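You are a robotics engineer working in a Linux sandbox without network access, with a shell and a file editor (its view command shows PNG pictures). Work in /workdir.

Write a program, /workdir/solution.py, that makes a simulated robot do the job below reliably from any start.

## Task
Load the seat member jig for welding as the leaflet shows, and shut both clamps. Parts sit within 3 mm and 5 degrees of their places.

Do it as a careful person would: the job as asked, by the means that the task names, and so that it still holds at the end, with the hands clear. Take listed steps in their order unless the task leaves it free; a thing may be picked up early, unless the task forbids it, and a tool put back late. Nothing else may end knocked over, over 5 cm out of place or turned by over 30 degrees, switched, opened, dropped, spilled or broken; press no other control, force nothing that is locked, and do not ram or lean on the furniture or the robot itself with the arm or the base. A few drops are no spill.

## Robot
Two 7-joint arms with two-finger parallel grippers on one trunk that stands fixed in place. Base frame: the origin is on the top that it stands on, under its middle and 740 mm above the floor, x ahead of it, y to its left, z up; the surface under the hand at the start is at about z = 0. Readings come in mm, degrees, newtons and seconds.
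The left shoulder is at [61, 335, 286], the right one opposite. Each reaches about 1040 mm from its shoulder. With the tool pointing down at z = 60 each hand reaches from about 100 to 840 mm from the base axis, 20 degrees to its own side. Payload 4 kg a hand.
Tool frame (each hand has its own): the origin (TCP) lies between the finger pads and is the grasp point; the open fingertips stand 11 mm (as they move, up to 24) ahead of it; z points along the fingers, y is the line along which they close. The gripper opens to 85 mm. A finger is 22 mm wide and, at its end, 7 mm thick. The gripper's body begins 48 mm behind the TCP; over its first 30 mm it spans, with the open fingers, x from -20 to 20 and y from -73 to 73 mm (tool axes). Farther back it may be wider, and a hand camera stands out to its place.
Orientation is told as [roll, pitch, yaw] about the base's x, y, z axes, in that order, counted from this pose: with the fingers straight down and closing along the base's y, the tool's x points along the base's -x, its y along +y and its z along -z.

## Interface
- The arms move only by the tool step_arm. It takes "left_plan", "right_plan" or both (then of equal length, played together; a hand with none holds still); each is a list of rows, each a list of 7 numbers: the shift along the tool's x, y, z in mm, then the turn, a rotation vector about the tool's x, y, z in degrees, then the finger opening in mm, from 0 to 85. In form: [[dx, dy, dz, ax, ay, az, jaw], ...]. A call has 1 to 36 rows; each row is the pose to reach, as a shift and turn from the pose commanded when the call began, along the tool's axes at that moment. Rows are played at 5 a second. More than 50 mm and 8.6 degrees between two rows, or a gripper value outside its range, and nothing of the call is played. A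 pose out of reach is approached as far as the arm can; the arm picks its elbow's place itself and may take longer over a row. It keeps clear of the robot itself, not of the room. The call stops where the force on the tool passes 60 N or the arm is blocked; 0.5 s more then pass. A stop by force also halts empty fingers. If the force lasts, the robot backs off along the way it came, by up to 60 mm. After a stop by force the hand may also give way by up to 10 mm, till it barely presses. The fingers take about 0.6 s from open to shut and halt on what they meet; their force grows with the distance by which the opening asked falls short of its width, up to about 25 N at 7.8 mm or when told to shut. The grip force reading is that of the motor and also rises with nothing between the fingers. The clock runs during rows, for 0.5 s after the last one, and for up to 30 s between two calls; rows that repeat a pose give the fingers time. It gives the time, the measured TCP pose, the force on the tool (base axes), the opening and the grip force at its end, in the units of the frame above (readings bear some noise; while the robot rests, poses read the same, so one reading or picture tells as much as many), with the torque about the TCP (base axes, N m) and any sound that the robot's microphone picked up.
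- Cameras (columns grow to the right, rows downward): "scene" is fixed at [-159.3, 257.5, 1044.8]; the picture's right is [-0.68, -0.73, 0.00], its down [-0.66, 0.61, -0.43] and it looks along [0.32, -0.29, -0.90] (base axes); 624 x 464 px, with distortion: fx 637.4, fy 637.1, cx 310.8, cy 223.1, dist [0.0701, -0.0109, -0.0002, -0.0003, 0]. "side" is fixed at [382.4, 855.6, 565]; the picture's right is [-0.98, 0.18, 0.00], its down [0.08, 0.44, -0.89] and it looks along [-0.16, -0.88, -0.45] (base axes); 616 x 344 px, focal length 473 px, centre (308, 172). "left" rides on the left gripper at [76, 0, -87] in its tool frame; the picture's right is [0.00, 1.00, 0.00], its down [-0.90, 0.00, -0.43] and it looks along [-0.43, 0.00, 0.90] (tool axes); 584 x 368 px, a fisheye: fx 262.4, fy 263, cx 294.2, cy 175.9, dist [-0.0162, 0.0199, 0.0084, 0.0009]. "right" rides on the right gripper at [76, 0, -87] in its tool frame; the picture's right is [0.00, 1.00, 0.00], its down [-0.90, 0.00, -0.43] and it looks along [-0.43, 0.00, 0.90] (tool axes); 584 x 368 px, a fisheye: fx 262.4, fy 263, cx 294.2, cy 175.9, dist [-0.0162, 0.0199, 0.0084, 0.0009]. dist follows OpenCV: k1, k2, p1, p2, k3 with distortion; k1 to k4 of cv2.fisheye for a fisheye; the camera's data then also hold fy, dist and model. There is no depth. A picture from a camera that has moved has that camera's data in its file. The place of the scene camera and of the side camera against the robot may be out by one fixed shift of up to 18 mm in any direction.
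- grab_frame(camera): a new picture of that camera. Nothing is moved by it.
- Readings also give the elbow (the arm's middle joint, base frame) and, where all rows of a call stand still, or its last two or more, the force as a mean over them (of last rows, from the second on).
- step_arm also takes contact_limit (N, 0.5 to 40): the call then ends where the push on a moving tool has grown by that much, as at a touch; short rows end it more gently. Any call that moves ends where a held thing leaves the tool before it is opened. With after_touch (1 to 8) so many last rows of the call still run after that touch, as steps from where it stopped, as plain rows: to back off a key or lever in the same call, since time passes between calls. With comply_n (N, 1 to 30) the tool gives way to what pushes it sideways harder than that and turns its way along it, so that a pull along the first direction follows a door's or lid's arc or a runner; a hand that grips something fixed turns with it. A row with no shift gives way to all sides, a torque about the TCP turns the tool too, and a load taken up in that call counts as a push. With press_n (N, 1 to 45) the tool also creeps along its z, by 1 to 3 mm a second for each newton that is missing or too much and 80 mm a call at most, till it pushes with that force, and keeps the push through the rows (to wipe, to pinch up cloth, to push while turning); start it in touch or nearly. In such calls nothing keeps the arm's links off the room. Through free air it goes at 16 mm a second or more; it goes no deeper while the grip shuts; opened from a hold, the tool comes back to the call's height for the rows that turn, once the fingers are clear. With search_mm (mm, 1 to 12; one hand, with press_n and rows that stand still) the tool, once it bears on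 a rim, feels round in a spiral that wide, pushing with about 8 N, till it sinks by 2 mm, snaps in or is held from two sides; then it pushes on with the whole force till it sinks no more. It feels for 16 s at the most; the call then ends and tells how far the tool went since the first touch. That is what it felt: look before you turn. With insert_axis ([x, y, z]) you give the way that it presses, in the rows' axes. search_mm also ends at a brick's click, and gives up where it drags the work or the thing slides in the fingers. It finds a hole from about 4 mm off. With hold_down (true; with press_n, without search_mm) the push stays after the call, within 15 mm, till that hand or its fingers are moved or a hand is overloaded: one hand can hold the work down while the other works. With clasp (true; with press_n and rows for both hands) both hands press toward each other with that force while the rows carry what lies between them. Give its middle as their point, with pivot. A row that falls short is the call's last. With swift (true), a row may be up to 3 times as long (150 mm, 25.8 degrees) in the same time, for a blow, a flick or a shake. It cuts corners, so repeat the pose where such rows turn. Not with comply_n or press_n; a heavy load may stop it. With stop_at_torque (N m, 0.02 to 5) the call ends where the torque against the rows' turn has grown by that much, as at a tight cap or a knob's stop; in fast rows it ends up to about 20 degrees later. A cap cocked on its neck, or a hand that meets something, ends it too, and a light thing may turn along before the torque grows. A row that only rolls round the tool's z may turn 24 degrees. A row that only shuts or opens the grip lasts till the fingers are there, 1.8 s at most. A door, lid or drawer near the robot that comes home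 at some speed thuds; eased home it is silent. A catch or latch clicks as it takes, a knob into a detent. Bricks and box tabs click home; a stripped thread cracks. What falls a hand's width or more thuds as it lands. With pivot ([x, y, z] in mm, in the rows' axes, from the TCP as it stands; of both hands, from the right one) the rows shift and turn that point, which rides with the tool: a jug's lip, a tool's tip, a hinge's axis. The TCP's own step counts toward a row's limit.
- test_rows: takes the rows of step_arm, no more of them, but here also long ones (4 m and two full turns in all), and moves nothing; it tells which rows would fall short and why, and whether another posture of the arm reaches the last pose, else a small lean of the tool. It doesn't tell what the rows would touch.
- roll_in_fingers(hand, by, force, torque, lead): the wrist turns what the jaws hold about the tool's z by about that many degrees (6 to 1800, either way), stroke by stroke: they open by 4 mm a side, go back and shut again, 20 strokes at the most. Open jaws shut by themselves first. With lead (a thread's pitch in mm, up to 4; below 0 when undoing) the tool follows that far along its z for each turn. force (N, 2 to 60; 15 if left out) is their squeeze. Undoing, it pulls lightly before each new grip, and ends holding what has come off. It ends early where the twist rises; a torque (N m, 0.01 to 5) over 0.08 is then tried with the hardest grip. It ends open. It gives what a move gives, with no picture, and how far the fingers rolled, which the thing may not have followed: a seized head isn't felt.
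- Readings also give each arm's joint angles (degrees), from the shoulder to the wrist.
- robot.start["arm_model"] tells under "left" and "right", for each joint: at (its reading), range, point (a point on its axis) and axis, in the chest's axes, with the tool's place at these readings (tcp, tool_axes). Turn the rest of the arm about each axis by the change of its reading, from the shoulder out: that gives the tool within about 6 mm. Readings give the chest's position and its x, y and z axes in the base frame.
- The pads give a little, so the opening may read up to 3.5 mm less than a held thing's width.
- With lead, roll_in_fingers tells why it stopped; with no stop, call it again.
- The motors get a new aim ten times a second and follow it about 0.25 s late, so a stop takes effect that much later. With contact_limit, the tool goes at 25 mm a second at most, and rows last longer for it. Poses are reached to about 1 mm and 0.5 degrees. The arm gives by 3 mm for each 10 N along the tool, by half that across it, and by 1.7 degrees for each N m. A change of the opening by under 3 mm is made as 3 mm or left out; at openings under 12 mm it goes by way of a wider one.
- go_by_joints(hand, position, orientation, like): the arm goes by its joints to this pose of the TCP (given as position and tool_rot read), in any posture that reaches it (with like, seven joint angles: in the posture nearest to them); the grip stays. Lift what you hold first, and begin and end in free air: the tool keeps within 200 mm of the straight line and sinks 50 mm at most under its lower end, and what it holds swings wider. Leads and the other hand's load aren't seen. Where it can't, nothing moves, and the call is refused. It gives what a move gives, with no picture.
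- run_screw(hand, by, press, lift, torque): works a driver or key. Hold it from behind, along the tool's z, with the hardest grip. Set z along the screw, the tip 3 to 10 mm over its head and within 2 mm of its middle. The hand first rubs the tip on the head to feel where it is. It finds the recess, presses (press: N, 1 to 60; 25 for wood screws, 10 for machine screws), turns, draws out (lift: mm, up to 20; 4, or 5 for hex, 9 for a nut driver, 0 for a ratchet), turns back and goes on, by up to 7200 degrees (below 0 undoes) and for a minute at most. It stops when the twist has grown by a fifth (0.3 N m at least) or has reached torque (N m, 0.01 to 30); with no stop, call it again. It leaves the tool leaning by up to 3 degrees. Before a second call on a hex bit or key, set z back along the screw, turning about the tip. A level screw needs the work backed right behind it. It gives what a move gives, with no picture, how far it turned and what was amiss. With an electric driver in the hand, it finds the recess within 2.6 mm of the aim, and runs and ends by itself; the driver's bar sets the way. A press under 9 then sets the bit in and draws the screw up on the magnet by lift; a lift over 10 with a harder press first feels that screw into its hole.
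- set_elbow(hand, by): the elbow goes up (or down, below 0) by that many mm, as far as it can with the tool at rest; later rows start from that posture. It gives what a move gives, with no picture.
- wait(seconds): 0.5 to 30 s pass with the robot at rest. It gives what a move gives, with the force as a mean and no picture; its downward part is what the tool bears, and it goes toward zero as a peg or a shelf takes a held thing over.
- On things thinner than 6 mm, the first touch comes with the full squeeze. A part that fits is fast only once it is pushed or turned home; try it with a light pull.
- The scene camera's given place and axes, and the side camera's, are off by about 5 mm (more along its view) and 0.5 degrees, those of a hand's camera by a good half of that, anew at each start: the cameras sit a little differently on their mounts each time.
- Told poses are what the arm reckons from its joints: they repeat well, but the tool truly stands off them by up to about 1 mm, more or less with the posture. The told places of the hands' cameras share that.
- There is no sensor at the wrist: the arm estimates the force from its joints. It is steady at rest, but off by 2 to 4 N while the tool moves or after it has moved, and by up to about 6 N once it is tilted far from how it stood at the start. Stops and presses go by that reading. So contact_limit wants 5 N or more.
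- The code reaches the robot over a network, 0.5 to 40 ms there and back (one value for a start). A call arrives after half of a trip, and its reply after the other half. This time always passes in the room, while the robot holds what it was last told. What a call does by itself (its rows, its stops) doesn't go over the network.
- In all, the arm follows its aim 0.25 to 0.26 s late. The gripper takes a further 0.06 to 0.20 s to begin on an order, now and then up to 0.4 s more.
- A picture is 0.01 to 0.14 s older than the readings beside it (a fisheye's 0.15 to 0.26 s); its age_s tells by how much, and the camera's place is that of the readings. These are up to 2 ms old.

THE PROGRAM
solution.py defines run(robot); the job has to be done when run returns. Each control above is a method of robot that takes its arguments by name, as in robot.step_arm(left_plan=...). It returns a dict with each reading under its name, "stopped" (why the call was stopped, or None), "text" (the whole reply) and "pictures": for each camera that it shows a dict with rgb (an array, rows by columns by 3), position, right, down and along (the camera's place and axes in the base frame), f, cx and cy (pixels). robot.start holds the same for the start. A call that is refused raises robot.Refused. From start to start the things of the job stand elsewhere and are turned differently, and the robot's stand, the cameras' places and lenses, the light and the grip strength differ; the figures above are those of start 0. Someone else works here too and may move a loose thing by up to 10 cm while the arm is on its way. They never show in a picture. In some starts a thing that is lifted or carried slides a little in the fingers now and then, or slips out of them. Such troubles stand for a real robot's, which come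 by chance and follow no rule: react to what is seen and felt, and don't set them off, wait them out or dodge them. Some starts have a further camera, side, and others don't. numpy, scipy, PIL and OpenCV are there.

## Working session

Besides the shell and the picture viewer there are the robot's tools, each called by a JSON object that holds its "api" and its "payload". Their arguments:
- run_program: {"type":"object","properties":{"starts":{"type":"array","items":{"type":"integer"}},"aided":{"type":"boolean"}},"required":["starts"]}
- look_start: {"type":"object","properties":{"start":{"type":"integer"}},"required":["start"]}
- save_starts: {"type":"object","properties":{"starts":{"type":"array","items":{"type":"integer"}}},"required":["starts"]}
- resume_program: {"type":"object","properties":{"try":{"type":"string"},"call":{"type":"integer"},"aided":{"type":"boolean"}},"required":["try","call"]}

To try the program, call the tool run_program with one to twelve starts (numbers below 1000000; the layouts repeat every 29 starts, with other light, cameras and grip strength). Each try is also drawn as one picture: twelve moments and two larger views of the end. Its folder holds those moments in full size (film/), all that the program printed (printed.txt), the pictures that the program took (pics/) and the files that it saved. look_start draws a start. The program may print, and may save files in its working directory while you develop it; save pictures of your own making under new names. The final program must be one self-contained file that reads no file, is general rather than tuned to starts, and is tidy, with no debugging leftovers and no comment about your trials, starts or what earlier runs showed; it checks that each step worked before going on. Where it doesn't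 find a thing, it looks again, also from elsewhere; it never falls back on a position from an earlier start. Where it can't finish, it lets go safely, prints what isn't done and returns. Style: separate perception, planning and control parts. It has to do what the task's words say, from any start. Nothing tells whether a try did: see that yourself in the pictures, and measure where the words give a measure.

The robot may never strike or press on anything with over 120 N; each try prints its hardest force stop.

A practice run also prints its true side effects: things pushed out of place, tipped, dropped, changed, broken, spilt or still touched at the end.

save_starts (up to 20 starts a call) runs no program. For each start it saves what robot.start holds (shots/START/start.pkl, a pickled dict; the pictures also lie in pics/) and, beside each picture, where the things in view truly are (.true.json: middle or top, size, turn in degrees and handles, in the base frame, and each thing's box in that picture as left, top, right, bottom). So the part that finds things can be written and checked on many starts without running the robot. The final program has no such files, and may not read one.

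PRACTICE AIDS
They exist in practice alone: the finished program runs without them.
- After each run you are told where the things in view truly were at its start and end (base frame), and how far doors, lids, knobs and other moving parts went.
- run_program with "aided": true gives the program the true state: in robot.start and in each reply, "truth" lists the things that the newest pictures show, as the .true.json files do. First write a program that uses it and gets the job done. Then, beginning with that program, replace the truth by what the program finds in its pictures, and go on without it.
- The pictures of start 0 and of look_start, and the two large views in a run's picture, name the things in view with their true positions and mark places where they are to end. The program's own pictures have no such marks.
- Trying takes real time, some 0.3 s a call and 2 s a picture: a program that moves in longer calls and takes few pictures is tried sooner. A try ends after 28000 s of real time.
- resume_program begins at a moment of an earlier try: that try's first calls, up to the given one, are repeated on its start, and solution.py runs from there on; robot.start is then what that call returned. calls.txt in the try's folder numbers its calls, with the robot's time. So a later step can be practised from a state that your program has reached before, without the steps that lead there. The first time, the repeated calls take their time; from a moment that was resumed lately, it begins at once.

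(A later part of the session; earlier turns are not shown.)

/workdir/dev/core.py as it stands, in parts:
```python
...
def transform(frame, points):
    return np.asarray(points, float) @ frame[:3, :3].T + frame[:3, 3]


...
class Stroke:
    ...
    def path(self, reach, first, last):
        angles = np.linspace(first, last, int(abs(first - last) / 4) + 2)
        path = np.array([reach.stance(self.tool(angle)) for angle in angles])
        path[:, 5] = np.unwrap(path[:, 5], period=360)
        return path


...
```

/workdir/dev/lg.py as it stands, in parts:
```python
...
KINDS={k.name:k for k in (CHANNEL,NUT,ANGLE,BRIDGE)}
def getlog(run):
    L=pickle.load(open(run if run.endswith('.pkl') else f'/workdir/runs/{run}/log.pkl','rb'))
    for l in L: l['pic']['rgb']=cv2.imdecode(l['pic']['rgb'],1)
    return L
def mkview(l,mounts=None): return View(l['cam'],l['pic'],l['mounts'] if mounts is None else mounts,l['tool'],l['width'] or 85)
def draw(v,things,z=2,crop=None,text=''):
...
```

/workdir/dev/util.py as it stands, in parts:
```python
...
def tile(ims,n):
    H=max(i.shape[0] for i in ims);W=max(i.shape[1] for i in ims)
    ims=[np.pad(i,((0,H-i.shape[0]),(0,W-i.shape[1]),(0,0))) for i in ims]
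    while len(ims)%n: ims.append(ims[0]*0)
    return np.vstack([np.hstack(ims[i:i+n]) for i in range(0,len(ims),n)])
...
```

{"api": "run_program", "payload": {"starts": [3,5,6,7,8,9], "aided": true}}

```text
start 3: the program ran to its end; ended at 429 s after 262 calls; force stops 0; side effects: none; picture: runs/012_start3/film.png
truly, at the start (base frame, mm): pressed channel middle [562.0, 280.0, 8.0], turned 34.0 degrees; dark angle bracket middle [402.0, 167.0, 21.0], turned 19.0 degrees; gold bridge bracket middle [728.0, 538.0, 13.0], turned -68.0 degrees; large weld nut middle [276.0, 84.0, 5.0], turned -119.0 degrees; large weld nut middle [223.0, 273.0, 5.0], turned -45.0 degrees; leaflet middle [350.0, 602.0, 133.0], turned 40.0 degrees; yellow hold-down clamp middle [583.0, 561.0, 75.0], turned to 95.0 degrees (shut 0.0, open 95.0); red hold-down clamp middle [287.0, 265.0, 74.0], turned to 95.0 degrees (shut 0.0, open 95.0); copper crown middle [194.0, -110.0, 11.0], turned 45.0 degrees; red scrap tray middle [145.0, 11.0, 14.0], turned 45.0 degrees
truly, at the end (base frame, mm): pressed channel middle [435.0, 414.0, 44.0], turned 45.0 degrees; dark angle bracket middle [365.0, 344.0, 60.0], turned 45.0 degrees; gold bridge bracket middle [486.0, 465.0, 51.0], turned -135.0 degrees; large weld nut middle [409.0, 388.0, 43.0], turned -45.0 degrees; large weld nut middle [436.0, 415.0, 43.0], turned -44.0 degrees; yellow hold-down clamp middle [548.0, 526.0, 102.0], turned to -0.0 degrees (shut 0.0, open 95.0); leaflet middle [350.0, 602.0, 133.0], turned 40.0 degrees; red hold-down clamp middle [321.0, 300.0, 103.0], turned to 0.1 degrees (shut 0.0, open 95.0)
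truly, parts that move: yellow hold-down clamp turns from 0 (shut) to 95 (open) degrees: 95 at the start, 0 to 95 on the way, -0 at the end; red hold-down clamp turns from 0 (shut) to 95 (open) degrees: 95 at the start, 0.1 to 95 on the way, 0.1 at the end
147.2] [   0.     3.6 -135.3] F [5.  1.5 4.7] w 15.8 
  t=356 shut/swing/pull/set_jaws right [] [295.2 271.3 147.1] [   0.     3.6 -135.4] F [ 0.1 -0.8  0.3] w 42.2  heard: click
  #40 lever [2.7 0.4] [('red', 0.1), ('yel', 95.0)]
  t=381 shut/swing/pull/line_to left ['contact_limit'] [608.2 587.2  70.6] [   0.1   -9.9 -135. ] F [0.1 1.9 0. ] w 42.2 
  t=383 shut/swing/pull/set_jaws left [] [608.6 586.7  70.6] [   0.    -9.9 -135. ] F [ 1.2  1.1 -0.1] w 15.8 
  t=387 shut/swing/pull left ['contact_limit'] [587.9 566.4 138.6] [   0.3   -2.7 -135. ] F [ 6.   3.2 -0.9] w 15.8 
  t=389 shut/swing/pull left ['contact_limit'] [575.5 553.8 146.7] [   0.    -3.  -135.1] F [-8.8 -5.   6.5] w 15.8 
  t=390 shut/swing/pull/set_jaws left [] [575.3 553.9 146.5] [  -0.1   -3.  -135.1] F [-0.6  0.   0.1] w 42.2  heard: click
  #41 lever [13.8  0.8] [('yel', 0.0), ('red', 0.1)]
  t=403 shut/swing/pull/line_to left ['contact_limit'] [570.  548.7 146.6] [   0.1  -10.  -135.1] F [ 0.6 -0.4 -0.7] w 42.2 
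  t=404 shut/swing/pull/set_jaws left [] [570.1 548.5 146.7] [   0.1  -10.  -135.1] F [ 1.4 -1.2 -0.6] w 15.8 
  t=405 shut/swing/pull left ['contact_limit'] [569.6 548.2 147.3] [   0.    -8.4 -135. ] F [ 4.3  1.6 -0.8] w 15.8 
  t=407 shut/swing/pull left ['contact_limit'] [568.  546.7 148.3] [   0.3   -3.2 -134.7] F [14.7  9.3 -6.4] w 15.8 
  t=408 shut/swing/pull/set_jaws left [] [568.1 546.7 148.2] [   0.3   -3.2 -134.7] F [ 0.5  0.8 -1.3] w 42.2 
  #42 lever [15.6  0.8] [('yel', 0.0), ('red', 0.1)]
  t=419 shut/swing/pull/line_to left ['contact_limit'] [571.  549.6 146.1] [   0.    -9.9 -135.3] F [-0.1  0.2 -0.8] w 42.2 
  t=420 shut/swing/pull/set_jaws left [] [571.  549.6 146. ] [   0.    -9.9 -135.2] F [ 0.5 -0.3 -0.7] w 15.8 
  t=421 shut/swing/pull left ['contact_limit'] [570.4 548.7 146.4] [   0.1   -7.3 -135. ] F [ 5.8  5.5 -0.6] w 15.8 
  t=423 shut/swing/pull left ['contact_limit'] [569.  547.4 147.5] [   0.1   -2.3 -134.8] F [16.7 13.7 -4.1] w 15.8 
  t=424 shut/swing/pull/set_jaws left [] [569.  547.4 147.5] [   0.1   -2.3 -134.8] F [ 1.1  1.3 -1.4] w 42.2 
  #43 lever [16.1  0.7] [('yel', -0.0), ('red', 0.1)]
Traceback (most recent call last):
  File "solution.py", line 1931, in run
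    try: _run(robot)
         ~~~~^^^^^^^
  File "solution.py", line 1854, in run
    job.shut(clamp)
    ~~~~~~~~^^^^^^^
  File "solution.py", line 1845, in shut
    raise Setback(f"the {clamp} clamp couldn't be shut")
<run_path>.Setback: the yellow clamp couldn't be shut
cpu 56

start 5: the program ran to its end; ended at 470 s after 237 calls; force stops 0; side effects: none; picture: runs/012_start5/film.png
truly, at the start (base frame, mm): pressed channel middle [601.0, 324.0, 8.0], turned 40.0 degrees; dark angle bracket middle [285.0, 91.0, 21.0], turned -85.0 degrees; gold bridge bracket middle [713.0, 518.0, 13.0], turned -90.0 degrees; large weld nut middle [424.0, 201.0, 5.0], turned 157.0 degrees; large weld nut middle [361.0, 191.0, 5.0], turned -75.0 degrees; leaflet middle [337.0, 615.0, 133.0], turned 44.0 degrees; yellow hold-down clamp middle [583.0, 561.0, 75.0], turned to 95.0 degrees (shut 0.0, open 95.0); red hold-down clamp middle [287.0, 265.0, 74.0], turned to 95.0 degrees (shut 0.0, open 95.0); copper crown middle [194.0, -110.0, 11.0], turned 45.0 degrees; red scrap tray middle [145.0, 11.0, 14.0], turned 45.0 degrees; burnt pin middle [100.0, -196.0, 35.0], turned 45.0 degrees
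truly, at the end (base frame, mm): pressed channel middle [435.0, 414.0, 44.0], turned 45.0 degrees; dark angle bracket middle [366.0, 344.0, 60.0], turned 44.0 degrees; gold bridge bracket middle [486.0, 464.0, 51.0], turned -135.0 degrees; large weld nut middle [410.0, 388.0, 43.0], turned -135.0 degrees; large weld nut middle [436.0, 415.0, 43.0], turned -45.0 degrees; red hold-down clamp middle [321.0, 300.0, 103.0], turned to 0.2 degrees (shut 0.0, open 95.0); yellow hold-down clamp middle [548.0, 526.0, 102.0], turned to 0.1 degrees (shut 0.0, open 95.0); leaflet middle [337.0, 615.0, 133.0], turned 44.0 degrees
truly, parts that move: yellow hold-down clamp turns from 0 (shut) to 95 (open) degrees: 95 at the start, 0.1 to 95 on the way, 0.1 at the end; red hold-down clamp turns from 0 (shut) to 95 (open) degrees: 95 at the start, 0.2 to 95 on the way, 0.2 at the end
 [0.1 0.2 1.5] w 48.0 
  #33 gripped bridge bracket [ 0.5  0.5  0.   0.   0.  -0.1] 0.6 true-est [0.9 0.1 0.5] tilt 0
  #34 held bridge bracket change [ 1.3  0.1 -1.6  0.   0.7 -0.2] support 0.81 true-est [ 0.4 -0.2 -1.4] tilt 0
  t=349 load/<genexpr>/move/deliver/line_to left ['contact_limit'] [484.5 465.7  89.5] [  0.   11.  134.9] F [ 0.  -0.8 -1.2] w 48.0 
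  t=352 load/<genexpr>/move/deliver/line_to left ['contact_limit'] [484.6 466.6  67.6] [  0.   11.5 134.9] F [-0.8  1.9  4.4] w 48.0 
  t=354 load/<genexpr>/move/deliver/set_jaws left [] [484.5 466.4  67.5] [  0.1  11.5 134.9] F [-0.4  0.5  1. ] w 53.2 
  #35 seated bridge bracket [0.8 1.8 0.5 2.2 0.7 0.3] 0.42 TRUE true-est [0.1 0.3 0.5] tilt 0
  t=407 shut/swing/pull/line_to right ['contact_limit'] [261.7 238.7  70.2] [   0.    10.3 -134.8] F [-1.8 -1.4  0.8] w 42.4 
  t=408 shut/swing/pull/set_jaws right [] [261.2 239.   70.1] [  -0.1   10.3 -134.9] F [-2.8 -0.3  0.5] w 16.1 
  t=412 shut/swing/pull right ['contact_limit'] [280.6 258.8 137.9] [   0.     9.6 -134.7] F [-6.8 -5.5  2.9] w 16.1 
  t=414 shut/swing/pull right ['contact_limit'] [294.7 272.9 145.6] [  -0.4   10.9 -135. ] F [2.1 8.9 0.3] w 16.1 
  t=416 shut/swing/pull/set_jaws right [] [296.  274.1 146. ] [  -0.5   10.9 -135. ] F [-2.7 -2.3 -0.9] w 41.5  heard: click
  #37 lever [0.6 0.6] [('red', 0.2), ('yel', 95.0)]
  t=442 shut/swing/pull/line_to left ['contact_limit'] [609.1 586.9  70.5] [  -0.1   -9.8 -135. ] F [0.2 0.8 0.5] w 42.4 
  t=444 shut/swing/pull/set_jaws left [] [608.5 586.7  70.6] [  -0.5   -9.6 -134.9] F [-0.4  1.9 -0.6] w 16.1 
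  t=448 shut/swing/pull left ['contact_limit'] [588.  566.2 139.1] [   0.1   -3.  -135.1] F [ 3.4  5.5 -3.2] w 16.1 
  t=450 shut/swing/pull left ['contact_limit'] [575.4 553.5 147.1] [  -0.2   -3.6 -135.3] F [-10.7  -2.    4.4] w 16.1 
  t=452 shut/swing/pull/set_jaws left [] [571.1 549.  148.1] [  -0.4   -4.1 -135.5] F [0.8 1.5 0.4] w 42.4  heard: click
  #38 lever [-0.   0.8] [('yel', 0.1), ('red', 0.2)]
  #40 seated channel [ 0.6  0.3  1.3  1.1  0.6 -0.1] 0.47 TRUE true-est [-0.   1.1  0.5] tilt 0
  #40 seated weld nut [-0.2 -0.3  0.   0.1 -0.5  1.9] 0.75 TRUE true-est [ 0.5  0.6 -0. ] tilt 0
  #40 seated weld nut [ 0.  -0.2 -0.2 -0.4  0.3  0.3] 0.75 TRUE true-est [-0.4  0.7 -0. ] tilt 0
  #40 seated angle bracket [-1.8 -0.8  0.9 -0.7  2.7 -0.1] 0.64 TRUE true-est [0.6 0.7 1.2] tilt 0
  #40 seated bridge bracket [ 0.6 -0.3  0.1  0.1  2.2 -0.3] 0.56 TRUE true-est [0.  0.2 0.5] tilt 0
cpu 130

start 6: the program ran to its end; ended at 489 s after 265 calls; force stops 0; side effects: none; picture: runs/012_start6/film.png
truly, at the start (base frame, mm): pressed channel middle [506.0, 295.0, 8.0], turned 46.0 degrees; dark angle bracket middle [131.0, 160.0, 21.0], turned 134.0 degrees; gold bridge bracket middle [688.0, 415.0, 13.0], turned -82.0 degrees; large weld nut middle [421.0, 20.0, 5.0], turned -71.0 degrees; large weld nut middle [444.0, 88.0, 5.0], turned 132.0 degrees; leaflet middle [326.0, 614.0, 133.0], turned 45.0 degrees; yellow hold-down clamp middle [583.0, 561.0, 75.0], turned to 95.0 degrees (shut 0.0, open 95.0); red hold-down clamp middle [287.0, 265.0, 74.0], turned to 95.0 degrees (shut 0.0, open 95.0); copper crown middle [194.0, -110.0, 11.0], turned 45.0 degrees; red scrap tray middle [145.0, 11.0, 14.0], turned 45.0 degrees; burnt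 pin middle [100.0, -196.0, 35.0], turned 45.0 degrees
truly, at the end (base frame, mm): pressed channel middle [435.0, 414.0, 44.0], turned 45.0 degrees; dark angle bracket middle [365.0, 344.0, 60.0], turned 45.0 degrees; gold bridge bracket middle [486.0, 465.0, 51.0], turned -135.0 degrees; large weld nut middle [436.0, 415.0, 43.0], turned -45.0 degrees; large weld nut middle [409.0, 388.0, 43.0], turned 135.0 degrees; yellow hold-down clamp middle [548.0, 526.0, 102.0], turned to -0.0 degrees (shut 0.0, open 95.0); red hold-down clamp middle [321.0, 300.0, 103.0], turned to 0.1 degrees (shut 0.0, open 95.0); leaflet middle [326.0, 614.0, 133.0], turned 45.0 degrees
truly, parts that move: yellow hold-down clamp turns from 0 (shut) to 95 (open) degrees: 95 at the start, -0 to 95 on the way, -0 at the end; red hold-down clamp turns from 0 (shut) to 95 (open) degrees: 95 at the start, 0.1 to 95 on the way, 0.1 at the end
87 shut/swing/pull left ['contact_limit'] [281.  259.7 139.4] [   0.   -11.  -135.3] F [ -9.3 -14.9  13.9] w 16.1 
  t=389 shut/swing/pull/set_jaws left [] [281.3 260.  139.8] [   0.   -10.9 -135.3] F [-0.6 -0.8 -1.2] w 42.5 
  #40 lever [46.   0.7] [('red', 30.2), ('yel', 95.0)]
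  t=438 shut/swing/pull/line_to left ['contact_limit'] [276.4 255.3 126.6] [   0.2    0.1 -134.9] F [ 2.3 -0.5 -0.4] w 42.5 
  t=440 shut/swing/pull/set_jaws left [] [276.6 255.1 126.7] [   0.2    0.1 -135. ] F [ 2.5 -1.2  0.4] w 15.5 
  t=441 shut/swing/pull left ['contact_limit'] [284.6 263.2 134. ] [   0.2   -0.1 -135. ] F [ 2.7  0.8 -8.8] w 15.5 
  t=443 shut/swing/pull left ['contact_limit'] [294.3 272.7 139.3] [   0.3    0.1 -134.8] F [  8.    8.5 -11.2] w 15.5 
  t=444 shut/swing/pull left ['contact_limit'] [295.9 275.  145. ] [   0.    0. -135.] F [ 1.  -0.1 -1.5] w 0.0 stopped in row 4 (left hand): the held thing left the tool; the commanded pose is now the measured one heard: click
  t=445 shut/swing/pull/set_jaws left [] [296.  275.1 144.8] [   0.    0. -135.] F [ 0.9 -0.4 -1.5] w 42.5 
  #41 lever [0.6 0.7] [('red', 0.1), ('yel', 95.0)]
  t=458 shut/swing/pull/line_to left ['contact_limit'] [609.2 586.2  70.8] [   0.1   -9.9 -135.1] F [1.7 1.6 0.3] w 42.5 
  t=459 shut/swing/pull/set_jaws left [] [608.7 586.7  70.7] [   0.    -9.9 -135.1] F [0.3 2.2 0.4] w 16.1 
  t=463 shut/swing/pull left ['contact_limit'] [588.3 566.1 139.1] [   0.   -3. -135.] F [ 4.2  5.1 -1.1] w 16.1 
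  t=465 shut/swing/pull left ['contact_limit'] [577.  555.1 146.3] [  -0.3   -2.9 -135.1] F [-6.5  0.1  6.7] w 16.1 
  t=467 shut/swing/pull left ['contact_limit'] [571.5 549.3 148.1] [  -0.2   -2.1 -135.3] F [-3.5  0.9  2.7] w 16.1 
  t=468 shut/swing/pull left ['contact_limit'] [570.3 548.1 148.5] [  -0.1   -0.7 -135.2] F [ 6.5  7.4 -0.9] w 16.1  heard: click
  t=470 shut/swing/pull/set_jaws left [] [570.3 548.1 148.4] [  -0.1   -0.6 -135.2] F [2.7 1.3 0.6] w 42.5 
  #42 lever [0.4 0.7] [('yel', -0.0), ('red', 0.1)]
  #44 seated channel [-0.   0.1  1.2 -0.   0.4 -0. ] 0.76 TRUE true-est [0.  0.8 0.5] tilt 0
  #44 seated weld nut [0.4 0.3 0.4 0.3 0.1 1.1] 0.8 TRUE true-est [-0.5  0.3  0. ] tilt 0
  #44 seated weld nut [ 0.3  0.1 -0.1  0.2  0.3  1.6] 0.76 TRUE true-est [-0.4  0.4  0. ] tilt 0
  #44 seated angle bracket [-1.2 -1.1  1.1 -0.8  2.2  0.7] 0.55 TRUE true-est [-0.3  0.3  1.3] tilt 0
  #44 seated bridge bracket [ 0.5 -0.1  0.6 -0.3  0.   0.3] 0.77 TRUE true-est [0.  1.  0.5] tilt 0
cpu 145

start 7: the program ran to its end; ended at 636 s after 346 calls; force stops 0; side effects: none; picture: runs/012_start7/film.png
truly, at the start (base frame, mm): pressed channel middle [551.0, 299.0, 8.0], turned 34.0 degrees; dark angle bracket middle [323.0, 172.0, 21.0], turned -74.0 degrees; gold bridge bracket middle [758.0, 388.0, 13.0], turned -84.0 degrees; large weld nut middle [389.0, 27.0, 5.0], turned 77.0 degrees; large weld nut middle [504.0, 124.0, 5.0], turned -41.0 degrees; leaflet middle [354.0, 646.0, 133.0], turned 44.0 degrees; red hold-down clamp middle [287.0, 265.0, 74.0], turned to 95.0 degrees (shut 0.0, open 95.0); yellow hold-down clamp middle [583.0, 561.0, 75.0], turned to 95.0 degrees (shut 0.0, open 95.0); copper crown middle [194.0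, -110.0, 11.0], turned 45.0 degrees; red scrap tray middle [145.0, 11.0, 14.0], turned 45.0 degrees
truly, at the end (base frame, mm): pressed channel middle [435.0, 414.0, 44.0], turned 45.0 degrees; dark angle bracket middle [323.0, 172.0, 21.0], turned -74.0 degrees; gold bridge bracket middle [758.0, 388.0, 13.0], turned -84.0 degrees; large weld nut middle [392.0, 32.0, 5.0], turned 90.0 degrees; large weld nut middle [410.0, 388.0, 43.0], turned -45.0 degrees; copper crown middle [194.0, -110.0, 11.0], turned 45.0 degrees; red scrap tray middle [145.0, 11.0, 14.0], turned 45.0 degrees; red hold-down clamp middle [287.0, 265.0, 74.0], turned to 95.0 degrees (shut 0.0, open 95.0); burnt pin middle [100.0, -196.0, 35.0], turned 45.0 degrees; white pin middle [66.0, -230.0, 35.0], turned 45.0 degrees
truly, parts that move: red hold-down clamp turns from 0 (shut) to 95 (open) degrees: 95 at the start, 95 to 95 on the way, 95 at the end; yellow hold-down clamp turns from 0 (shut) to 95 (open) degrees: 95 at the start, 95 to 95 on the way, 95 at the end
.3] w 19.2 
  t=568 load/rearrange/<genexpr>/move/deliver/line_to left ['contact_limit'] [392.   25.7  32.6] [  0.   31.5 -90.1] F [-0.9  0.2 -1.6] w 19.2 
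  t=569 load/rearrange/<genexpr>/move/deliver/set_jaws left [] [392.   25.7  32.6] [  0.   31.5 -90.1] F [-0.9  0.1 -1.3] w 26.4 
  #50 loose: [('bridg', (0, 0, 0), [210.0, -246.0], 0.74), ('angle', (0, 0, 0), [-250.0, -91.0], 0.74), ('weld ', (0, 0, 0), [-294.0, -238.0], 0.63)]
  unreachable load/rearrange/<genexpr>/move/approach right [392.  34.  26.   0.   0. 270.]
  unreachable load/rearrange/<genexpr>/move/approach right [393.  34.  26.   0.   0. 240.]
  unreachable load/rearrange/<genexpr>/move/approach right [393.  32.  26.   0.   0. 180.]
  unreachable load/rearrange/<genexpr>/move/approach right [393.  31.  26.   0.   0. 150.]
  unreachable load/rearrange/<genexpr>/move/approach right [391.  34.  26.   0.   0. 300.]
  unreachable load/rearrange/<genexpr>/move/approach right [393.  33.  26.   0.   0. 210.]
  unreachable load/rearrange/<genexpr>/move/approach right [393.  32.  26.   0.   0. 360.]
  unreachable load/rearrange/<genexpr>/move/approach right [393.  33.  26.   0.   0. 210.]
  unreachable load/rearrange/<genexpr>/move/approach right [393.  31.  26.   0.   0. 330.]
  unreachable load/rearrange/<genexpr>/move/approach right [393.  31.  26.   0.   0. 120.]
  #51 confirm weld nut [-0.7 -0.5 -0.  -0.  -0.  -1. ] 0.56
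  t=622 load/rearrange/<genexpr>/move/take/set_jaws left [] [394.4  35.1  28.3] [  0.1 -11.9  76.6] F [-2.1  0.4 -1.9] w 18.8 
  #52 gripped weld nut [ 0. -0. -0. -0. -0.  0.] 0.66 true-est [-0.1 -0.1  0. ] tilt 0
  #53 held weld nut change [-2.2  0.  -0.4 -0.   5.8  0. ] support 0.74 true-est [-0.3  0.3 -1.3] tilt 0
  t=631 load/rearrange/<genexpr>/move/deliver/line_to left ['contact_limit'] [391.5  28.3  32.2] [ -0.2 -17.8  90.2] F [-2.4  1.5 -1. ] w 18.8 
  t=633 load/rearrange/<genexpr>/move/deliver/line_to left ['contact_limit'] [391.7  28.1  28.9] [ -0.1 -17.7  90.1] F [-3.1  2.   6.9] w 18.8 
  t=634 load/rearrange/<genexpr>/move/deliver/set_jaws left [] [391.6  28.1  28.8] [ -0.1 -17.7  90.2] F [-1.9  0.6  0.2] w 26.4 
Traceback (most recent call last):
  File "solution.py", line 1931, in run
    try: _run(robot)
         ~~~~^^^^^^^
  File "solution.py", line 1852, in run
    job.load(seat)
    ~~~~~~~~^^^^^^
  File "solution.py", line 1798, in load
    raise Setback(f"{seat.name} couldn't be loaded")
<run_path>.Setback: the second weld nut couldn't be loaded
cpu 1175

start 8: the program ran to its end; ended at 472 s after 299 calls; force stops 0; side effects: none; picture: runs/012_start8/film.png
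truly, at the start (base frame, mm): pressed channel middle [116.0, -57.0, 8.0], turned -102.0 degrees; dark angle bracket middle [211.0, 332.0, 21.0], turned 25.0 degrees; gold bridge bracket middle [189.0, -281.0, 13.0], turned 43.0 degrees; large weld nut middle [336.0, 235.0, 5.0], turned 93.0 degrees; large weld nut middle [86.0, 226.0, 5.0], turned -111.0 degrees; leaflet middle [487.0, -81.0, 133.0], turned -92.0 degrees; red hold-down clamp middle [285.0, 210.0, 74.0], turned to 95.0 degrees (shut 0.0, open 95.0); yellow hold-down clamp middle [285.0, -209.0, 75.0], turned to 95.0 degrees (shut 0.0, open 95.0); leaflet middle [464.0, 640.0, 133.0], turned -90.0 degrees; red scrap tray middle [205.0, 490.0, 14.0], turned -90.0 degrees
truly, at the end (base frame, mm): pressed channel middle [285.0, 0.0, 44.0], turned -90.0 degrees; dark angle bracket middle [285.0, 98.0, 60.0], turned -90.0 degrees; gold bridge bracket middle [285.0, -72.0, 51.0], turned 90.0 degrees; large weld nut middle [285.0, -2.0, 43.0], turned 90.0 degrees; large weld nut middle [285.0, 36.0, 43.0], turned 180.0 degrees; red hold-down clamp middle [285.0, 161.0, 103.0], turned to 0.3 degrees (shut 0.0, open 95.0); yellow hold-down clamp middle [285.0, -160.0, 102.0], turned to 0.2 degrees (shut 0.0, open 95.0); leaflet middle [487.0, -81.0, 133.0], turned -92.0 degrees
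truly, parts that move: red hold-down clamp turns from 0 (shut) to 95 (open) degrees: 95 at the start, 0.3 to 95 on the way, 0.3 at the end; yellow hold-down clamp turns from 0 (shut) to 95 (open) degrees: 95 at the start, 0.2 to 95 on the way, 0.2 at the end
 0.  -0.  -0.2] 0.65 true-est [-1.3  2.3  0.5] tilt 0
  #44 held bridge bracket change [ 1.4 -0.  -1.8 -0.1 -0.   0.5] support 0.73 true-est [-0.3  1.5 -1.1] tilt 0
  t=378 load/<genexpr>/move/deliver/line_to left ['contact_limit'] [286.  -71.7  88.3] [0.1 0.1 0.2] F [-0.8 -0.1 -0.7] w 47.9 
  t=381 load/<genexpr>/move/deliver/line_to left ['contact_limit'] [286.6 -73.1  65. ] [ 0.  -0.1  0.6] F [ 1.  -0.1  7.9] w 47.9 
  t=383 load/<genexpr>/move/deliver/set_jaws left [] [286.3 -73.   64.9] [-0.1 -0.1  0.5] F [ 0.1 -0.4  1.5] w 53.2 
  #45 seated bridge bracket [ 1.5  1.4  0.4  0.4  0.7 -0. ] 0.49 TRUE true-est [0.2 0.2 0.5] tilt 0
  t=408 shut/swing/pull/line_to right ['contact_limit'] [285.9 245.6  70.6] [  0.1 -10.1 -90.1] F [ 0.6 -1.3  1.4] w 42.2 
  t=409 shut/swing/pull/set_jaws right [] [285.2 245.7  70.5] [  0.1 -10.  -90.1] F [-1.7 -1.6  0.6] w 16.0 
  t=413 shut/swing/pull right ['contact_limit'] [285.2 217.5 138.4] [  0.   -2.9 -90. ] F [0.1 6.6 1.9] w 16.0 
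  t=415 shut/swing/pull right ['contact_limit'] [285.4 197.5 146.9] [ -0.2  -3.5 -90.1] F [ -3.8 -12.8  10.8] w 16.0 
  t=417 shut/swing/pull/set_jaws right [] [285.5 192.6 147.8] [ -0.3  -4.1 -90.1] F [0.9 1.6 0.7] w 42.6  heard: click
  #46 lever [0.3 0.7] [('red', 0.3), ('yel', 95.0)]
  t=443 shut/swing/pull/line_to left ['contact_limit'] [ 284.  -246.3   71. ] [  0.  -10.1  89.7] F [ 0.2 -0.1  1. ] w 42.6 
  t=444 shut/swing/pull/set_jaws left [] [ 285.1 -246.    70.8] [ -0.1 -10.   89.9] F [ 2.6 -0.4  1. ] w 16.0 
  t=448 shut/swing/pull left ['contact_limit'] [ 284.9 -217.6  138.4] [-0.3 -3.2 89.6] F [ 4.2 -7.9  1.3] w 16.0 
  t=450 shut/swing/pull left ['contact_limit'] [ 283.5 -203.7  142. ] [-0.1 -2.6 89.8] F [-0.3 -0.6  0.3] w 0.0 stopped in row 6 (left hand): the held thing left the tool; the commanded pose is now the measured one heard: click
  t=451 shut/swing/pull/set_jaws left [] [ 283.4 -203.7  141.9] [-0.1 -2.6 89.9] F [-0.3 -0.4  0.2] w 41.4 
  #47 lever [0.1 0.6] [('yel', 0.2), ('red', 0.3)]
  #49 seated channel [ 0.9  0.6  1.8  0.9  0.1 -0.1] 0.8 TRUE true-est [0.1 0.2 0.5] tilt 0
  #49 seated weld nut [ 0.1  0.6  0.4 -0.1  0.2  0.3] 0.77 TRUE true-est [0.1 0.2 0. ] tilt 0
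  #49 seated weld nut [ 0.4  0.3  0.1 -0.1  0.1 -0.6] 0.69 TRUE true-est [0.1 0.2 0. ] tilt 0
  #49 seated angle bracket [-0.3  1.6  1.   0.6  1.  -0.3] 0.62 TRUE true-est [-0.  -0.2  1.3] tilt 0
  #49 seated bridge bracket [ 1.1  0.3  1.4 -0.2  1.1  0.7] 0.62 TRUE true-est [0.2 0.2 0.5] tilt 0
cpu 31

start 9: the program ran to its end; ended at 368 s after 211 calls; force stops 0; side effects: none; picture: runs/012_start9/film.png
truly, at the start (base frame, mm): pressed channel middle [604.0, 348.0, 8.0], turned -146.0 degrees; dark angle bracket middle [322.0, 150.0, 21.0], turned 104.0 degrees; gold bridge bracket middle [673.0, 568.0, 13.0], turned 167.0 degrees; large weld nut middle [467.0, 199.0, 5.0], turned 178.0 degrees; large weld nut middle [290.0, 28.0, 5.0], turned -27.0 degrees; leaflet middle [314.0, 560.0, 133.0], turned 41.0 degrees; yellow hold-down clamp middle [583.0, 561.0, 75.0], turned to 95.0 degrees (shut 0.0, open 95.0); red hold-down clamp middle [287.0, 265.0, 74.0], turned to 95.0 degrees (shut 0.0, open 95.0); red scrap tray middle [145.0, 11.0, 14.0], turned 45.0 degrees; copper crown middle [194.0, -110.0, 11.0], turned 45.0 degrees
truly, at the end (base frame, mm): pressed channel middle [435.0, 414.0, 44.0], turned 45.0 degrees; dark angle bracket middle [365.0, 344.0, 60.0], turned 45.0 degrees; gold bridge bracket middle [486.0, 465.0, 51.0], turned -135.0 degrees; large weld nut middle [409.0, 388.0, 43.0], turned -135.0 degrees; large weld nut middle [436.0, 415.0, 43.0], turned -45.0 degrees; red hold-down clamp middle [321.0, 300.0, 103.0], turned to 0.0 degrees (shut 0.0, open 95.0); yellow hold-down clamp middle [548.0, 526.0, 102.0], turned to 0.1 degrees (shut 0.0, open 95.0); leaflet middle [314.0, 560.0, 133.0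], turned 41.0 degrees
truly, parts that move: yellow hold-down clamp turns from 0 (shut) to 95 (open) degrees: 95 at the start, 0.1 to 95 on the way, 0.1 at the end; red hold-down clamp turns from 0 (shut) to 95 (open) degrees: 95 at the start, -0 to 95 on the way, 0 at the end
4.6] F [0.8 0.8 4.1] w 50.8 
  t=260 load/<genexpr>/move/deliver/set_jaws left [] [485.6 463.7  74.6] [   0.1    0.2 -134.6] F [ 0.3  0.9 -0.5] w 58.4 
  #31 seated bridge bracket [ 0.2  0.1  2.3 -0.6 -2.4  0.7] 0.63 TRUE true-est [-0.1  0.8  0.5] tilt 0
  t=307 shut/swing/pull/line_to right ['contact_limit'] [262.1 239.5  70. ] [   0.1   10.1 -135.1] F [ 1.  -0.3 -0.4] w 42.0 
  t=308 shut/swing/pull/set_jaws right [] [261.7 240.4  70.8] [   0.    10.2 -135.1] F [-0.7  2.4  0.3] w 16.1 
  t=312 shut/swing/pull right ['contact_limit'] [281.8 260.3 138.2] [  -0.1    3.2 -134.7] F [-6.3 -2.5  5.3] w 16.1 
  t=314 shut/swing/pull right ['contact_limit'] [293.3 272.2 145.8] [  -0.1    3.2 -134.8] F [-2.   4.3  2.9] w 16.1 
  t=316 shut/swing/pull right ['contact_limit'] [298.1 276.6 147.7] [  -0.3    2.3 -134.8] F [-1.3  4.6  0.2] w 16.1 
  t=317 shut/swing/pull right ['contact_limit'] [299.2 278.1 147.8] [   0.     0.8 -134.7] F [-9.2 -9.3  2.1] w 16.1  heard: click
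  t=319 shut/swing/pull/set_jaws right [] [299.3 278.1 147.8] [   0.     0.8 -134.7] F [-2.2 -1.7  0.3] w 42.3 
  #33 lever [-1.1  0.5] [('red', 0.0), ('yel', 95.0)]
  t=343 shut/swing/pull/line_to left ['contact_limit'] [608.3 587.   70.2] [  -0.1  -10.  -135. ] F [-0.7 -0.5  2. ] w 42.3 
  t=344 shut/swing/pull/set_jaws left [] [608.8 586.7  70.4] [  -0.1  -10.  -135. ] F [ 0.  -0.7  1.5] w 16.1 
  t=349 shut/swing/pull left ['contact_limit'] [587.5 565.4 139.7] [   0.2   -3.  -135.1] F [3.2 2.3 0.5] w 16.1 
  t=350 shut/swing/pull left ['contact_limit'] [576.9 554.6 145.9] [   0.2   -2.7 -135.2] F [-3.2 -1.2  5.1] w 16.1 
  t=352 shut/swing/pull left ['contact_limit'] [573.9 553.2 144.1] [   0.    -2.3 -135. ] F [0.5 1.5 0.4] w 0.0 stopped in row 4 (left hand): the held thing left the tool; the commanded pose is now the measured one heard: click
  t=353 shut/swing/pull/set_jaws left [] [573.8 553.  144. ] [   0.    -2.3 -135.1] F [1.  1.2 0.3] w 42.3 
  #34 lever [0.4 0.7] [('yel', 0.1), ('red', 0.0)]
  #36 seated channel [-0.3 -0.1  0.4 -0.3 -0.   0. ] 0.34 TRUE true-est [-0.1  0.7  0.5] tilt 0
  #36 seated weld nut [-0.2 -0.2 -0.4  0.1  0.3  1.3] 0.82 TRUE true-est [-0.7  0.2  0. ] tilt 0
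  #36 seated weld nut [ 0.4  0.3 -0.1 -0.1 -0.2  0.4] 0.69 TRUE true-est [-0.6  0.3  0. ] tilt 0
  #36 seated angle bracket [ 0.1  0.3  2.  -1.2  0.9  1.2] 0.72 TRUE true-est [-0.6  0.3  1.3] tilt 0
  #36 seated bridge bracket [ 0.3  0.3  0.3  0.6 -0.3  0.6] 0.81 TRUE true-est [-0.   0.8  0.5] tilt 0
cpu 52
```

```bash
cd /workdir; for s in 3 5 6 7 8 9; do echo "== $s"; grep -v "contact_limit'\] .*w [0-9.]* $\|set_jaws.*w [0-9.]* $\|unreachable\|confirm\|seated\|gripped" runs/012_start$s/printed.txt | sed 's/load\/<genexpr>\/move\///; s/the commanded pose is now the measured one//' | cut -c1-200 | grep -v "shut/\|Trace\|File\|~~\|lever" | head -32; grep -c unreachable runs/012_start$s/printed.txt; done
```

```text
== 3
  #11 loose: [('chann', (0, 0, 0), [-5.0, -184.0], 0.65), ('bridg', (0, 0, 0), [295.0, -119.0], 0.8), ('angle', (0, 0, 0), [-197.0, -151.0], 0.64), ('weld ', (0, 0, 0), [-250.0, 50.0], 0.6), ('weld ',
  #14 held channel change [ 0.8 -0.  -0.3  0.  -0.  -0. ] support 0.93 true-est [-0.   0.7 -0.1] tilt 0
the weld nut is no longer where it was
  #18 loose: [('bridg', (0, 0, 0), [295.0, -119.0], 0.8), ('angle', (0, 0, 0), [-197.0, -151.0], 0.64), ('weld ', (0, 0, 0), [-346.0, -121.0], 0.59), ('weld ', (0, 0, 0), [-250.0, 50.0], 0.58)]
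  #21 held weld nut change [-1.3  0.   3.5  0.  -1.5 -0. ] support 0.82 true-est [-2.2  2.8  3.2] tilt 0
the weld nut is no longer where it was
  #25 loose: [('bridg', (0, 0, 0), [295.0, -119.0], 0.8), ('angle', (0, 0, 0), [-197.0, -151.0], 0.64), ('weld ', (0, 0, 0), [-250.0, 50.0], 0.59)]
  #28 held weld nut change [-0.   0.1  1.6 -0.1 -3.9  0. ] support 0.82 true-est [ 2.1 -1.9  1.5] tilt 0
  #32 held angle bracket change [ 0.8 -0.2 -1.6  0.2  0.4  0.3] support 0.68 true-est [ 0.9  0.6 -0.9] tilt 0
  #36 held bridge bracket change [ 1.2  0.5 -1.  -0.1  0.4 -0.3] support 0.74 true-est [ 0.2  0.2 -1.2] tilt 0
the left hand was stopped on its way: the arm fell short
    try: _run(robot)
    job.shut(clamp)
    raise Setback(f"the {clamp} clamp couldn't be shut")
<run_path>.Setback: the yellow clamp couldn't be shut
cpu 56
2
== 5
  #11 loose: [('chann', (0, 0, 0), [54.0, -182.0], 0.71), ('bridg', (0, 0, 0), [271.0, -123.0], 0.6), ('angle', (0, 0, 0), [-334.0, -122.0], 0.61), ('weld ', (0, 0, 0), [-158.0, -143.0], 0.52), ('weld
  #14 held channel change [ 0.4  0.2 -1.5 -0.2 -0.1  0. ] support 0.75 true-est [-0.1  0.  -1.5] tilt 0
  #18 held weld nut change [ 0.5 -0.   2.   0.  -4.   0. ] support 0.95 true-est [ 1.2 -0.9  1.2] tilt 0
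  #22 held weld nut change [-0.8  0.2  3.5 -0.2 -4.   0. ] support 0.85 true-est [ 2.2 -1.8  2.7] tilt 1
  t=246 deliver/go/travel left [] [322.  127.3  96.6] [  0.   15.1 109. ] F [-1.5 -0.4 -0.1] w 23.2 stopped in row 4 (left hand): the held thing left the tool; 
the left hand was stopped on its way: stopped in row 4 (left hand): the held thing left the tool; 
  #27 loose: [('bridg', (0, 0, 0), [271.0, -123.0], 0.6), ('angle', (0, 0, 0), [-309.0, -102.0], 0.79)]
  #30 held angle bracket change [ 1.3  0.1 -1.3 -0.1 -0.7 -0.2] support 0.79 true-est [ 1.1 -0.1 -1.5] tilt 0
  t=318 deliver/line_to left ['contact_limit'] [380.8 368.1  84.4] [  0.1  24.6 134.4] F [-0.4  0.1  2.6] w 3.1 stopped in row 14 (left hand): the force on the tool changed by as much as was asked; th
  #34 held bridge bracket change [ 1.3  0.1 -1.6  0.   0.7 -0.2] support 0.81 true-est [ 0.4 -0.2 -1.4] tilt 0
cpu 130
2
== 6
  #11 loose: [('chann', (0, 0, 0), [-34.0, -134.0], 0.69), ('bridg', (0, 0, 0), [180.0, -177.0], 0.78), ('angle', (0, 0, 0), [-394.0, 35.0], 0.6), ('weld ', (0, 0, 0), [-225.0, -237.0], 0.6), ('weld '
  #14 held channel change [ 0.6  0.3 -1.  -0.2 -0.1 -0.1] support 0.91 true-est [-0.6  0.8  0.1] tilt 0
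  #18 held weld nut change [-0.4  0.1  1.9 -0.1 -1.7 -0. ] support 0.82 true-est [0.7 1.9 1.8] tilt 0
  #22 held weld nut change [-0.   0.   1.5  0.  -3.2 -0. ] support 0.81 true-est [1.4 2.1 1.2] tilt 0
  #29 held angle bracket change [-2.4 -0.2 -0.4  0.1  3.5 -0.3] support 0.69 true-est [-1.4  0.6 -0.6] tilt 0
  #31 loose: [('bridg', (0, 0, 0), [180.0, -177.0], 0.78), ('angle', (0, 0, 0), [-321.0, -120.0], 0.7)]
  #34 held angle bracket change [ 0.4  0.  -0.5 -0.3 -0.5 -0.2] support 0.75 true-est [-0.3  0.  -0.4] tilt 0
  #38 held bridge bracket change [ 1.6  0.3 -0.9 -0.2 -1.4 -0.1] support 0.77 true-est [-0.   0.6 -1.1] tilt 0
cpu 145
0
== 7
  #11 loose: [('chann', (0, 0, 0), [1.0, -163.0], 0.67), ('bridg', (0, 0, 0), [210.0, -246.0], 0.74), ('angle', (0, 0, 0), [-250.0, -91.0], 0.74), ('weld ', (0, 0, 0), [-156.0, -254.0], 0.62), ('weld 
  #14 held channel change [ 0.1  0.1 -0.4 -0.1 -0.2  0. ] support 0.77 true-est [-0.1 -0.1  0.5] tilt 0
  #18 held weld nut change [-1.4 -0.   3.5  0.  -2.8 -0. ] support 0.79 true-est [2.9 1.9 2. ] tilt 0
  #24 held weld nut change [ 0.1  0.   1.2 -0.  -2.7  0. ] support 0.69 true-est [-0.7 -0.1  0.9] tilt 0
  #26 loose: [('bridg', (0, 0, 0), [210.0, -246.0], 0.74), ('angle', (0, 0, 0), [-250.0, -91.0], 0.74)]
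   LACKING weld nut {((-36.0, -1.0, 43.0), 0), ((-301.0, -240.0, 5.0), 0)}
  #28 loose: [('bridg', (0, 0, 0), [210.0, -246.0], 0.74), ('angle', (0, 0, 0), [-250.0, -91.0], 0.74)]
   LACKING weld nut {((-36.0, -1.0, 43.0), 0), ((-301.0, -240.0, 5.0), 0)}
  #30 loose: [('bridg', (0, 0, 0), [210.0, -246.0], 0.74), ('angle', (0, 0, 0), [-250.0, -91.0], 0.74), ('weld ', (0, 0, 0), [-299.0, -240.0], 0.74)]
  #33 held weld nut change [-2.3 -0.1 -0.5  0.1  6.1  0. ] support 0.65 true-est [-0.2  0.4 -0.3] tilt 0
  #35 loose: [('bridg', (0, 0, 0), [210.0, -246.0], 0.74), ('angle', (0, 0, 0), [-250.0, -91.0], 0.74), ('weld ', (0, 0, 0), [-299.0, -239.0], 0.66)]
  #38 held weld nut change [-0.2 -0.1  0.7  0.1 -0.8  0. ] support 0.77 true-est [0.5 0.6 0.6] tilt 0
  #40 loose: [('bridg', (0, 0, 0), [210.0, -246.0], 0.74), ('angle', (0, 0, 0), [-250.0, -91.0], 0.74), ('weld ', (0, 0, 0), [-299.0, -238.0], 0.63)]
  #43 held weld nut change [ 0.2  0.   1.9 -0.1 -3.7  0. ] support 0.81 true-est [ 0.2 -3.1  1.2] tilt 0
  #45 loose: [('bridg', (0, 0, 0), [210.0, -246.0], 0.74), ('angle', (0, 0, 0), [-250.0, -91.0], 0.74), ('weld ', (0, 0, 0), [-301.0, -241.0], 0.62)]
  #48 held weld nut change [  0.9  -0.    7.5   0.  -19.2   0. ] support 0.72 true-est [-0.2  5.   6.1] tilt 0
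  #50 loose: [('bridg', (0, 0, 0), [210.0, -246.0], 0.74), ('angle', (0, 0, 0), [-250.0, -91.0], 0.74), ('weld ', (0, 0, 0), [-294.0, -238.0], 0.63)]
  #53 held weld nut change [-2.2  0.  -0.4 -0.   5.8  0. ] support 0.74 true-est [-0.3  0.3 -1.3] tilt 0
    try: _run(robot)
    job.load(seat)
    raise Setback(f"{seat.name} couldn't be loaded")
<run_path>.Setback: the second weld nut couldn't be loaded
cpu 1175
50
== 8
  #14 loose: [('chann', (0, 0, 0), [57.0, -169.0], 0.67), ('bridg', (0, 0, 0), [281.0, -96.0], 0.64), ('angle', (0, 0, 0), [-332.0, -75.0], 0.68), ('weld ', (0, 0, 0), [-226.0, -199.0], 0.58), ('weld 
  #17 held channel change [ 0.4  0.  -1.2 -0.   0.  -0. ] support 0.88 true-est [-0.9  0.5 -0.3] tilt 0
  #21 held weld nut change [-1.7  0.1  4.5 -0.1 -4.3  0. ] support 0.88 true-est [-5.2 -0.5  3.4] tilt 0
  t=182 deliver/line_to right ['contact_limit'] [282.2  36.1  88.8] [-0.2 -8.1 -0.1] F [ 0.  -0.1  0.7] w 18.6 stopped in row 7 (right hand): the force on the tool changed by as much as was asked; the
  #22 held weld nut change [ 0.6  0.1  0.6 -0.2 -2.1  0.1] support 0.88 true-est [-5.9 -0.8  5. ] tilt 4
  t=188 deliver/line_to right ['contact_limit'] [283.3  35.2  88.9] [-0.5 -5.6 -0.1] F [-0.9 -2.4  2.9] w 18.6 stopped in row 8 (right hand): the force on the tool changed by as much as was asked; the
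  #23 held weld nut change [ 0.4  0.  -0.1 -0.  -0.1  0. ] support 0.83 true-est [-5.4 -0.6  4.9] tilt 6
  t=194 deliver/line_to right ['contact_limit'] [282.1  35.7  88.9] [-0.5 -5.6 -0.1] F [-1.2 -0.3  1.9] w 18.6 stopped in row 7 (right hand): the force on the tool changed by as much as was asked; the
the weld nut doesn't go down to its place
  #24 held weld nut change [ 0.2 -0.  -0.7 -0.   0.3  0. ] support 0.84 true-est [-4.6 -0.5  3.8] tilt 6
  #26 loose: [('bridg', (0, 0, 0), [281.0, -96.0], 0.64), ('angle', (0, 0, 0), [-332.0, -75.0], 0.68), ('weld ', (0, 0, 0), [-235.0, 51.0], 0.69), ('weld ', (0, 0, 0), [-80.0, -145.0], 0.66)]
the weld nut is no longer where it was
  #29 loose: [('bridg', (0, 0, 0), [281.0, -96.0], 0.64), ('angle', (0, 0, 0), [-332.0, -75.0], 0.68), ('weld ', (0, 0, 0), [-80.0, -145.0], 0.66), ('weld ', (0, 0, 0), [-235.0, 51.0], 0.56)]
  #32 held weld nut change [-0.2  0.1  0.7 -0.   0.5 -0. ] support 0.68 true-est [-0.1  1.3  1.1] tilt 0
  #36 held weld nut change [ 0.2  0.2  1.9 -0.2 -4.   0. ] support 0.86 true-est [-2.9  0.3  1.7] tilt 0
  #40 held angle bracket change [-1.1 -0.  -0.9  0.3  1.8 -0.2] support 0.62 true-est [ 0.3  0.1 -1.2] tilt 0
  #44 held bridge bracket change [ 1.4 -0.  -1.8 -0.1 -0.   0.5] support 0.73 true-est [-0.3  1.5 -1.1] tilt 0
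cpu 31
2
== 9
  #11 loose: [('chann', (0, 0, 0), [73.0, -166.0], 0.73), ('bridg', (0, 0, 0), [278.0, -59.0], 0.72), ('angle', (0, 0, 0), [-266.0, -107.0], 0.76), ('weld ', (0, 0, 0), [-129.0, -174.0], 0.64), ('weld
  #14 held channel change [ 0.6  0.3 -0.3 -0.2 -0.1 -0.1] support 0.75 true-est [-0.3  0.1 -0.6] tilt 0
  #18 held weld nut change [-0.2  0.1  1.8 -0.1 -3.3 -0. ] support 0.89 true-est [ 0.5 -0.8  1.7] tilt 0
  #22 held weld nut change [-1.4  0.   3.4 -0.1 -2.6  0. ] support 0.85 true-est [2.1 3.1 2.6] tilt 0
  #26 held angle bracket change [ 1.9  0.1 -2.  -0.1 -0.5 -0. ] support 0.82 true-est [-0.8  1.1 -1.5] tilt 0
  t=222 deliver/line_to left ['contact_limit'] [385.1 363.6  82.5] [  0.1  -5.3 135.1] F [1.1 1.  1.7] w 3.1 stopped in row 14 (left hand): the force on the tool changed by as much as was asked; the c
  #30 held bridge bracket change [ 0.8  0.1 -0.3  0.  -0.6  0. ] support 0.77 true-est [-0.7  0.4  0.2] tilt 0
cpu 52
0
```

```bash
cd /workdir; cat > dev/t10.py <<'E'
import sys;sys.path.insert(0,'dev')
from lg import *
ims=[]
for a in sys.argv[1:]:
    run,ns=a.split(':');L=getlog(run)
    for n in map(int,ns.split(',')):
        l=L[n];v=mkview(l);f=l['tool']@l['held1'] if 'held1' in l else l['seen'];k=KINDS[l['kind']]
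        c=transform(l['tool']@l['held0'] if 'held0' in l else f,k.shape.middle)
        ims.append(np.vstack([draw(v,[],4,(c,150,150),f'{run[4:]} #{n}'),draw(v,[(k.shape,f)],4,(c,150,150))]))
cv2.imwrite('pics/a.png',tile(ims,6))
E
python dev/t10.py 012_start8:20,21,22 012_start3:20,21,27 012_start7:47,48,17,18 012_start9:21,22
```

```text
(no output)
```

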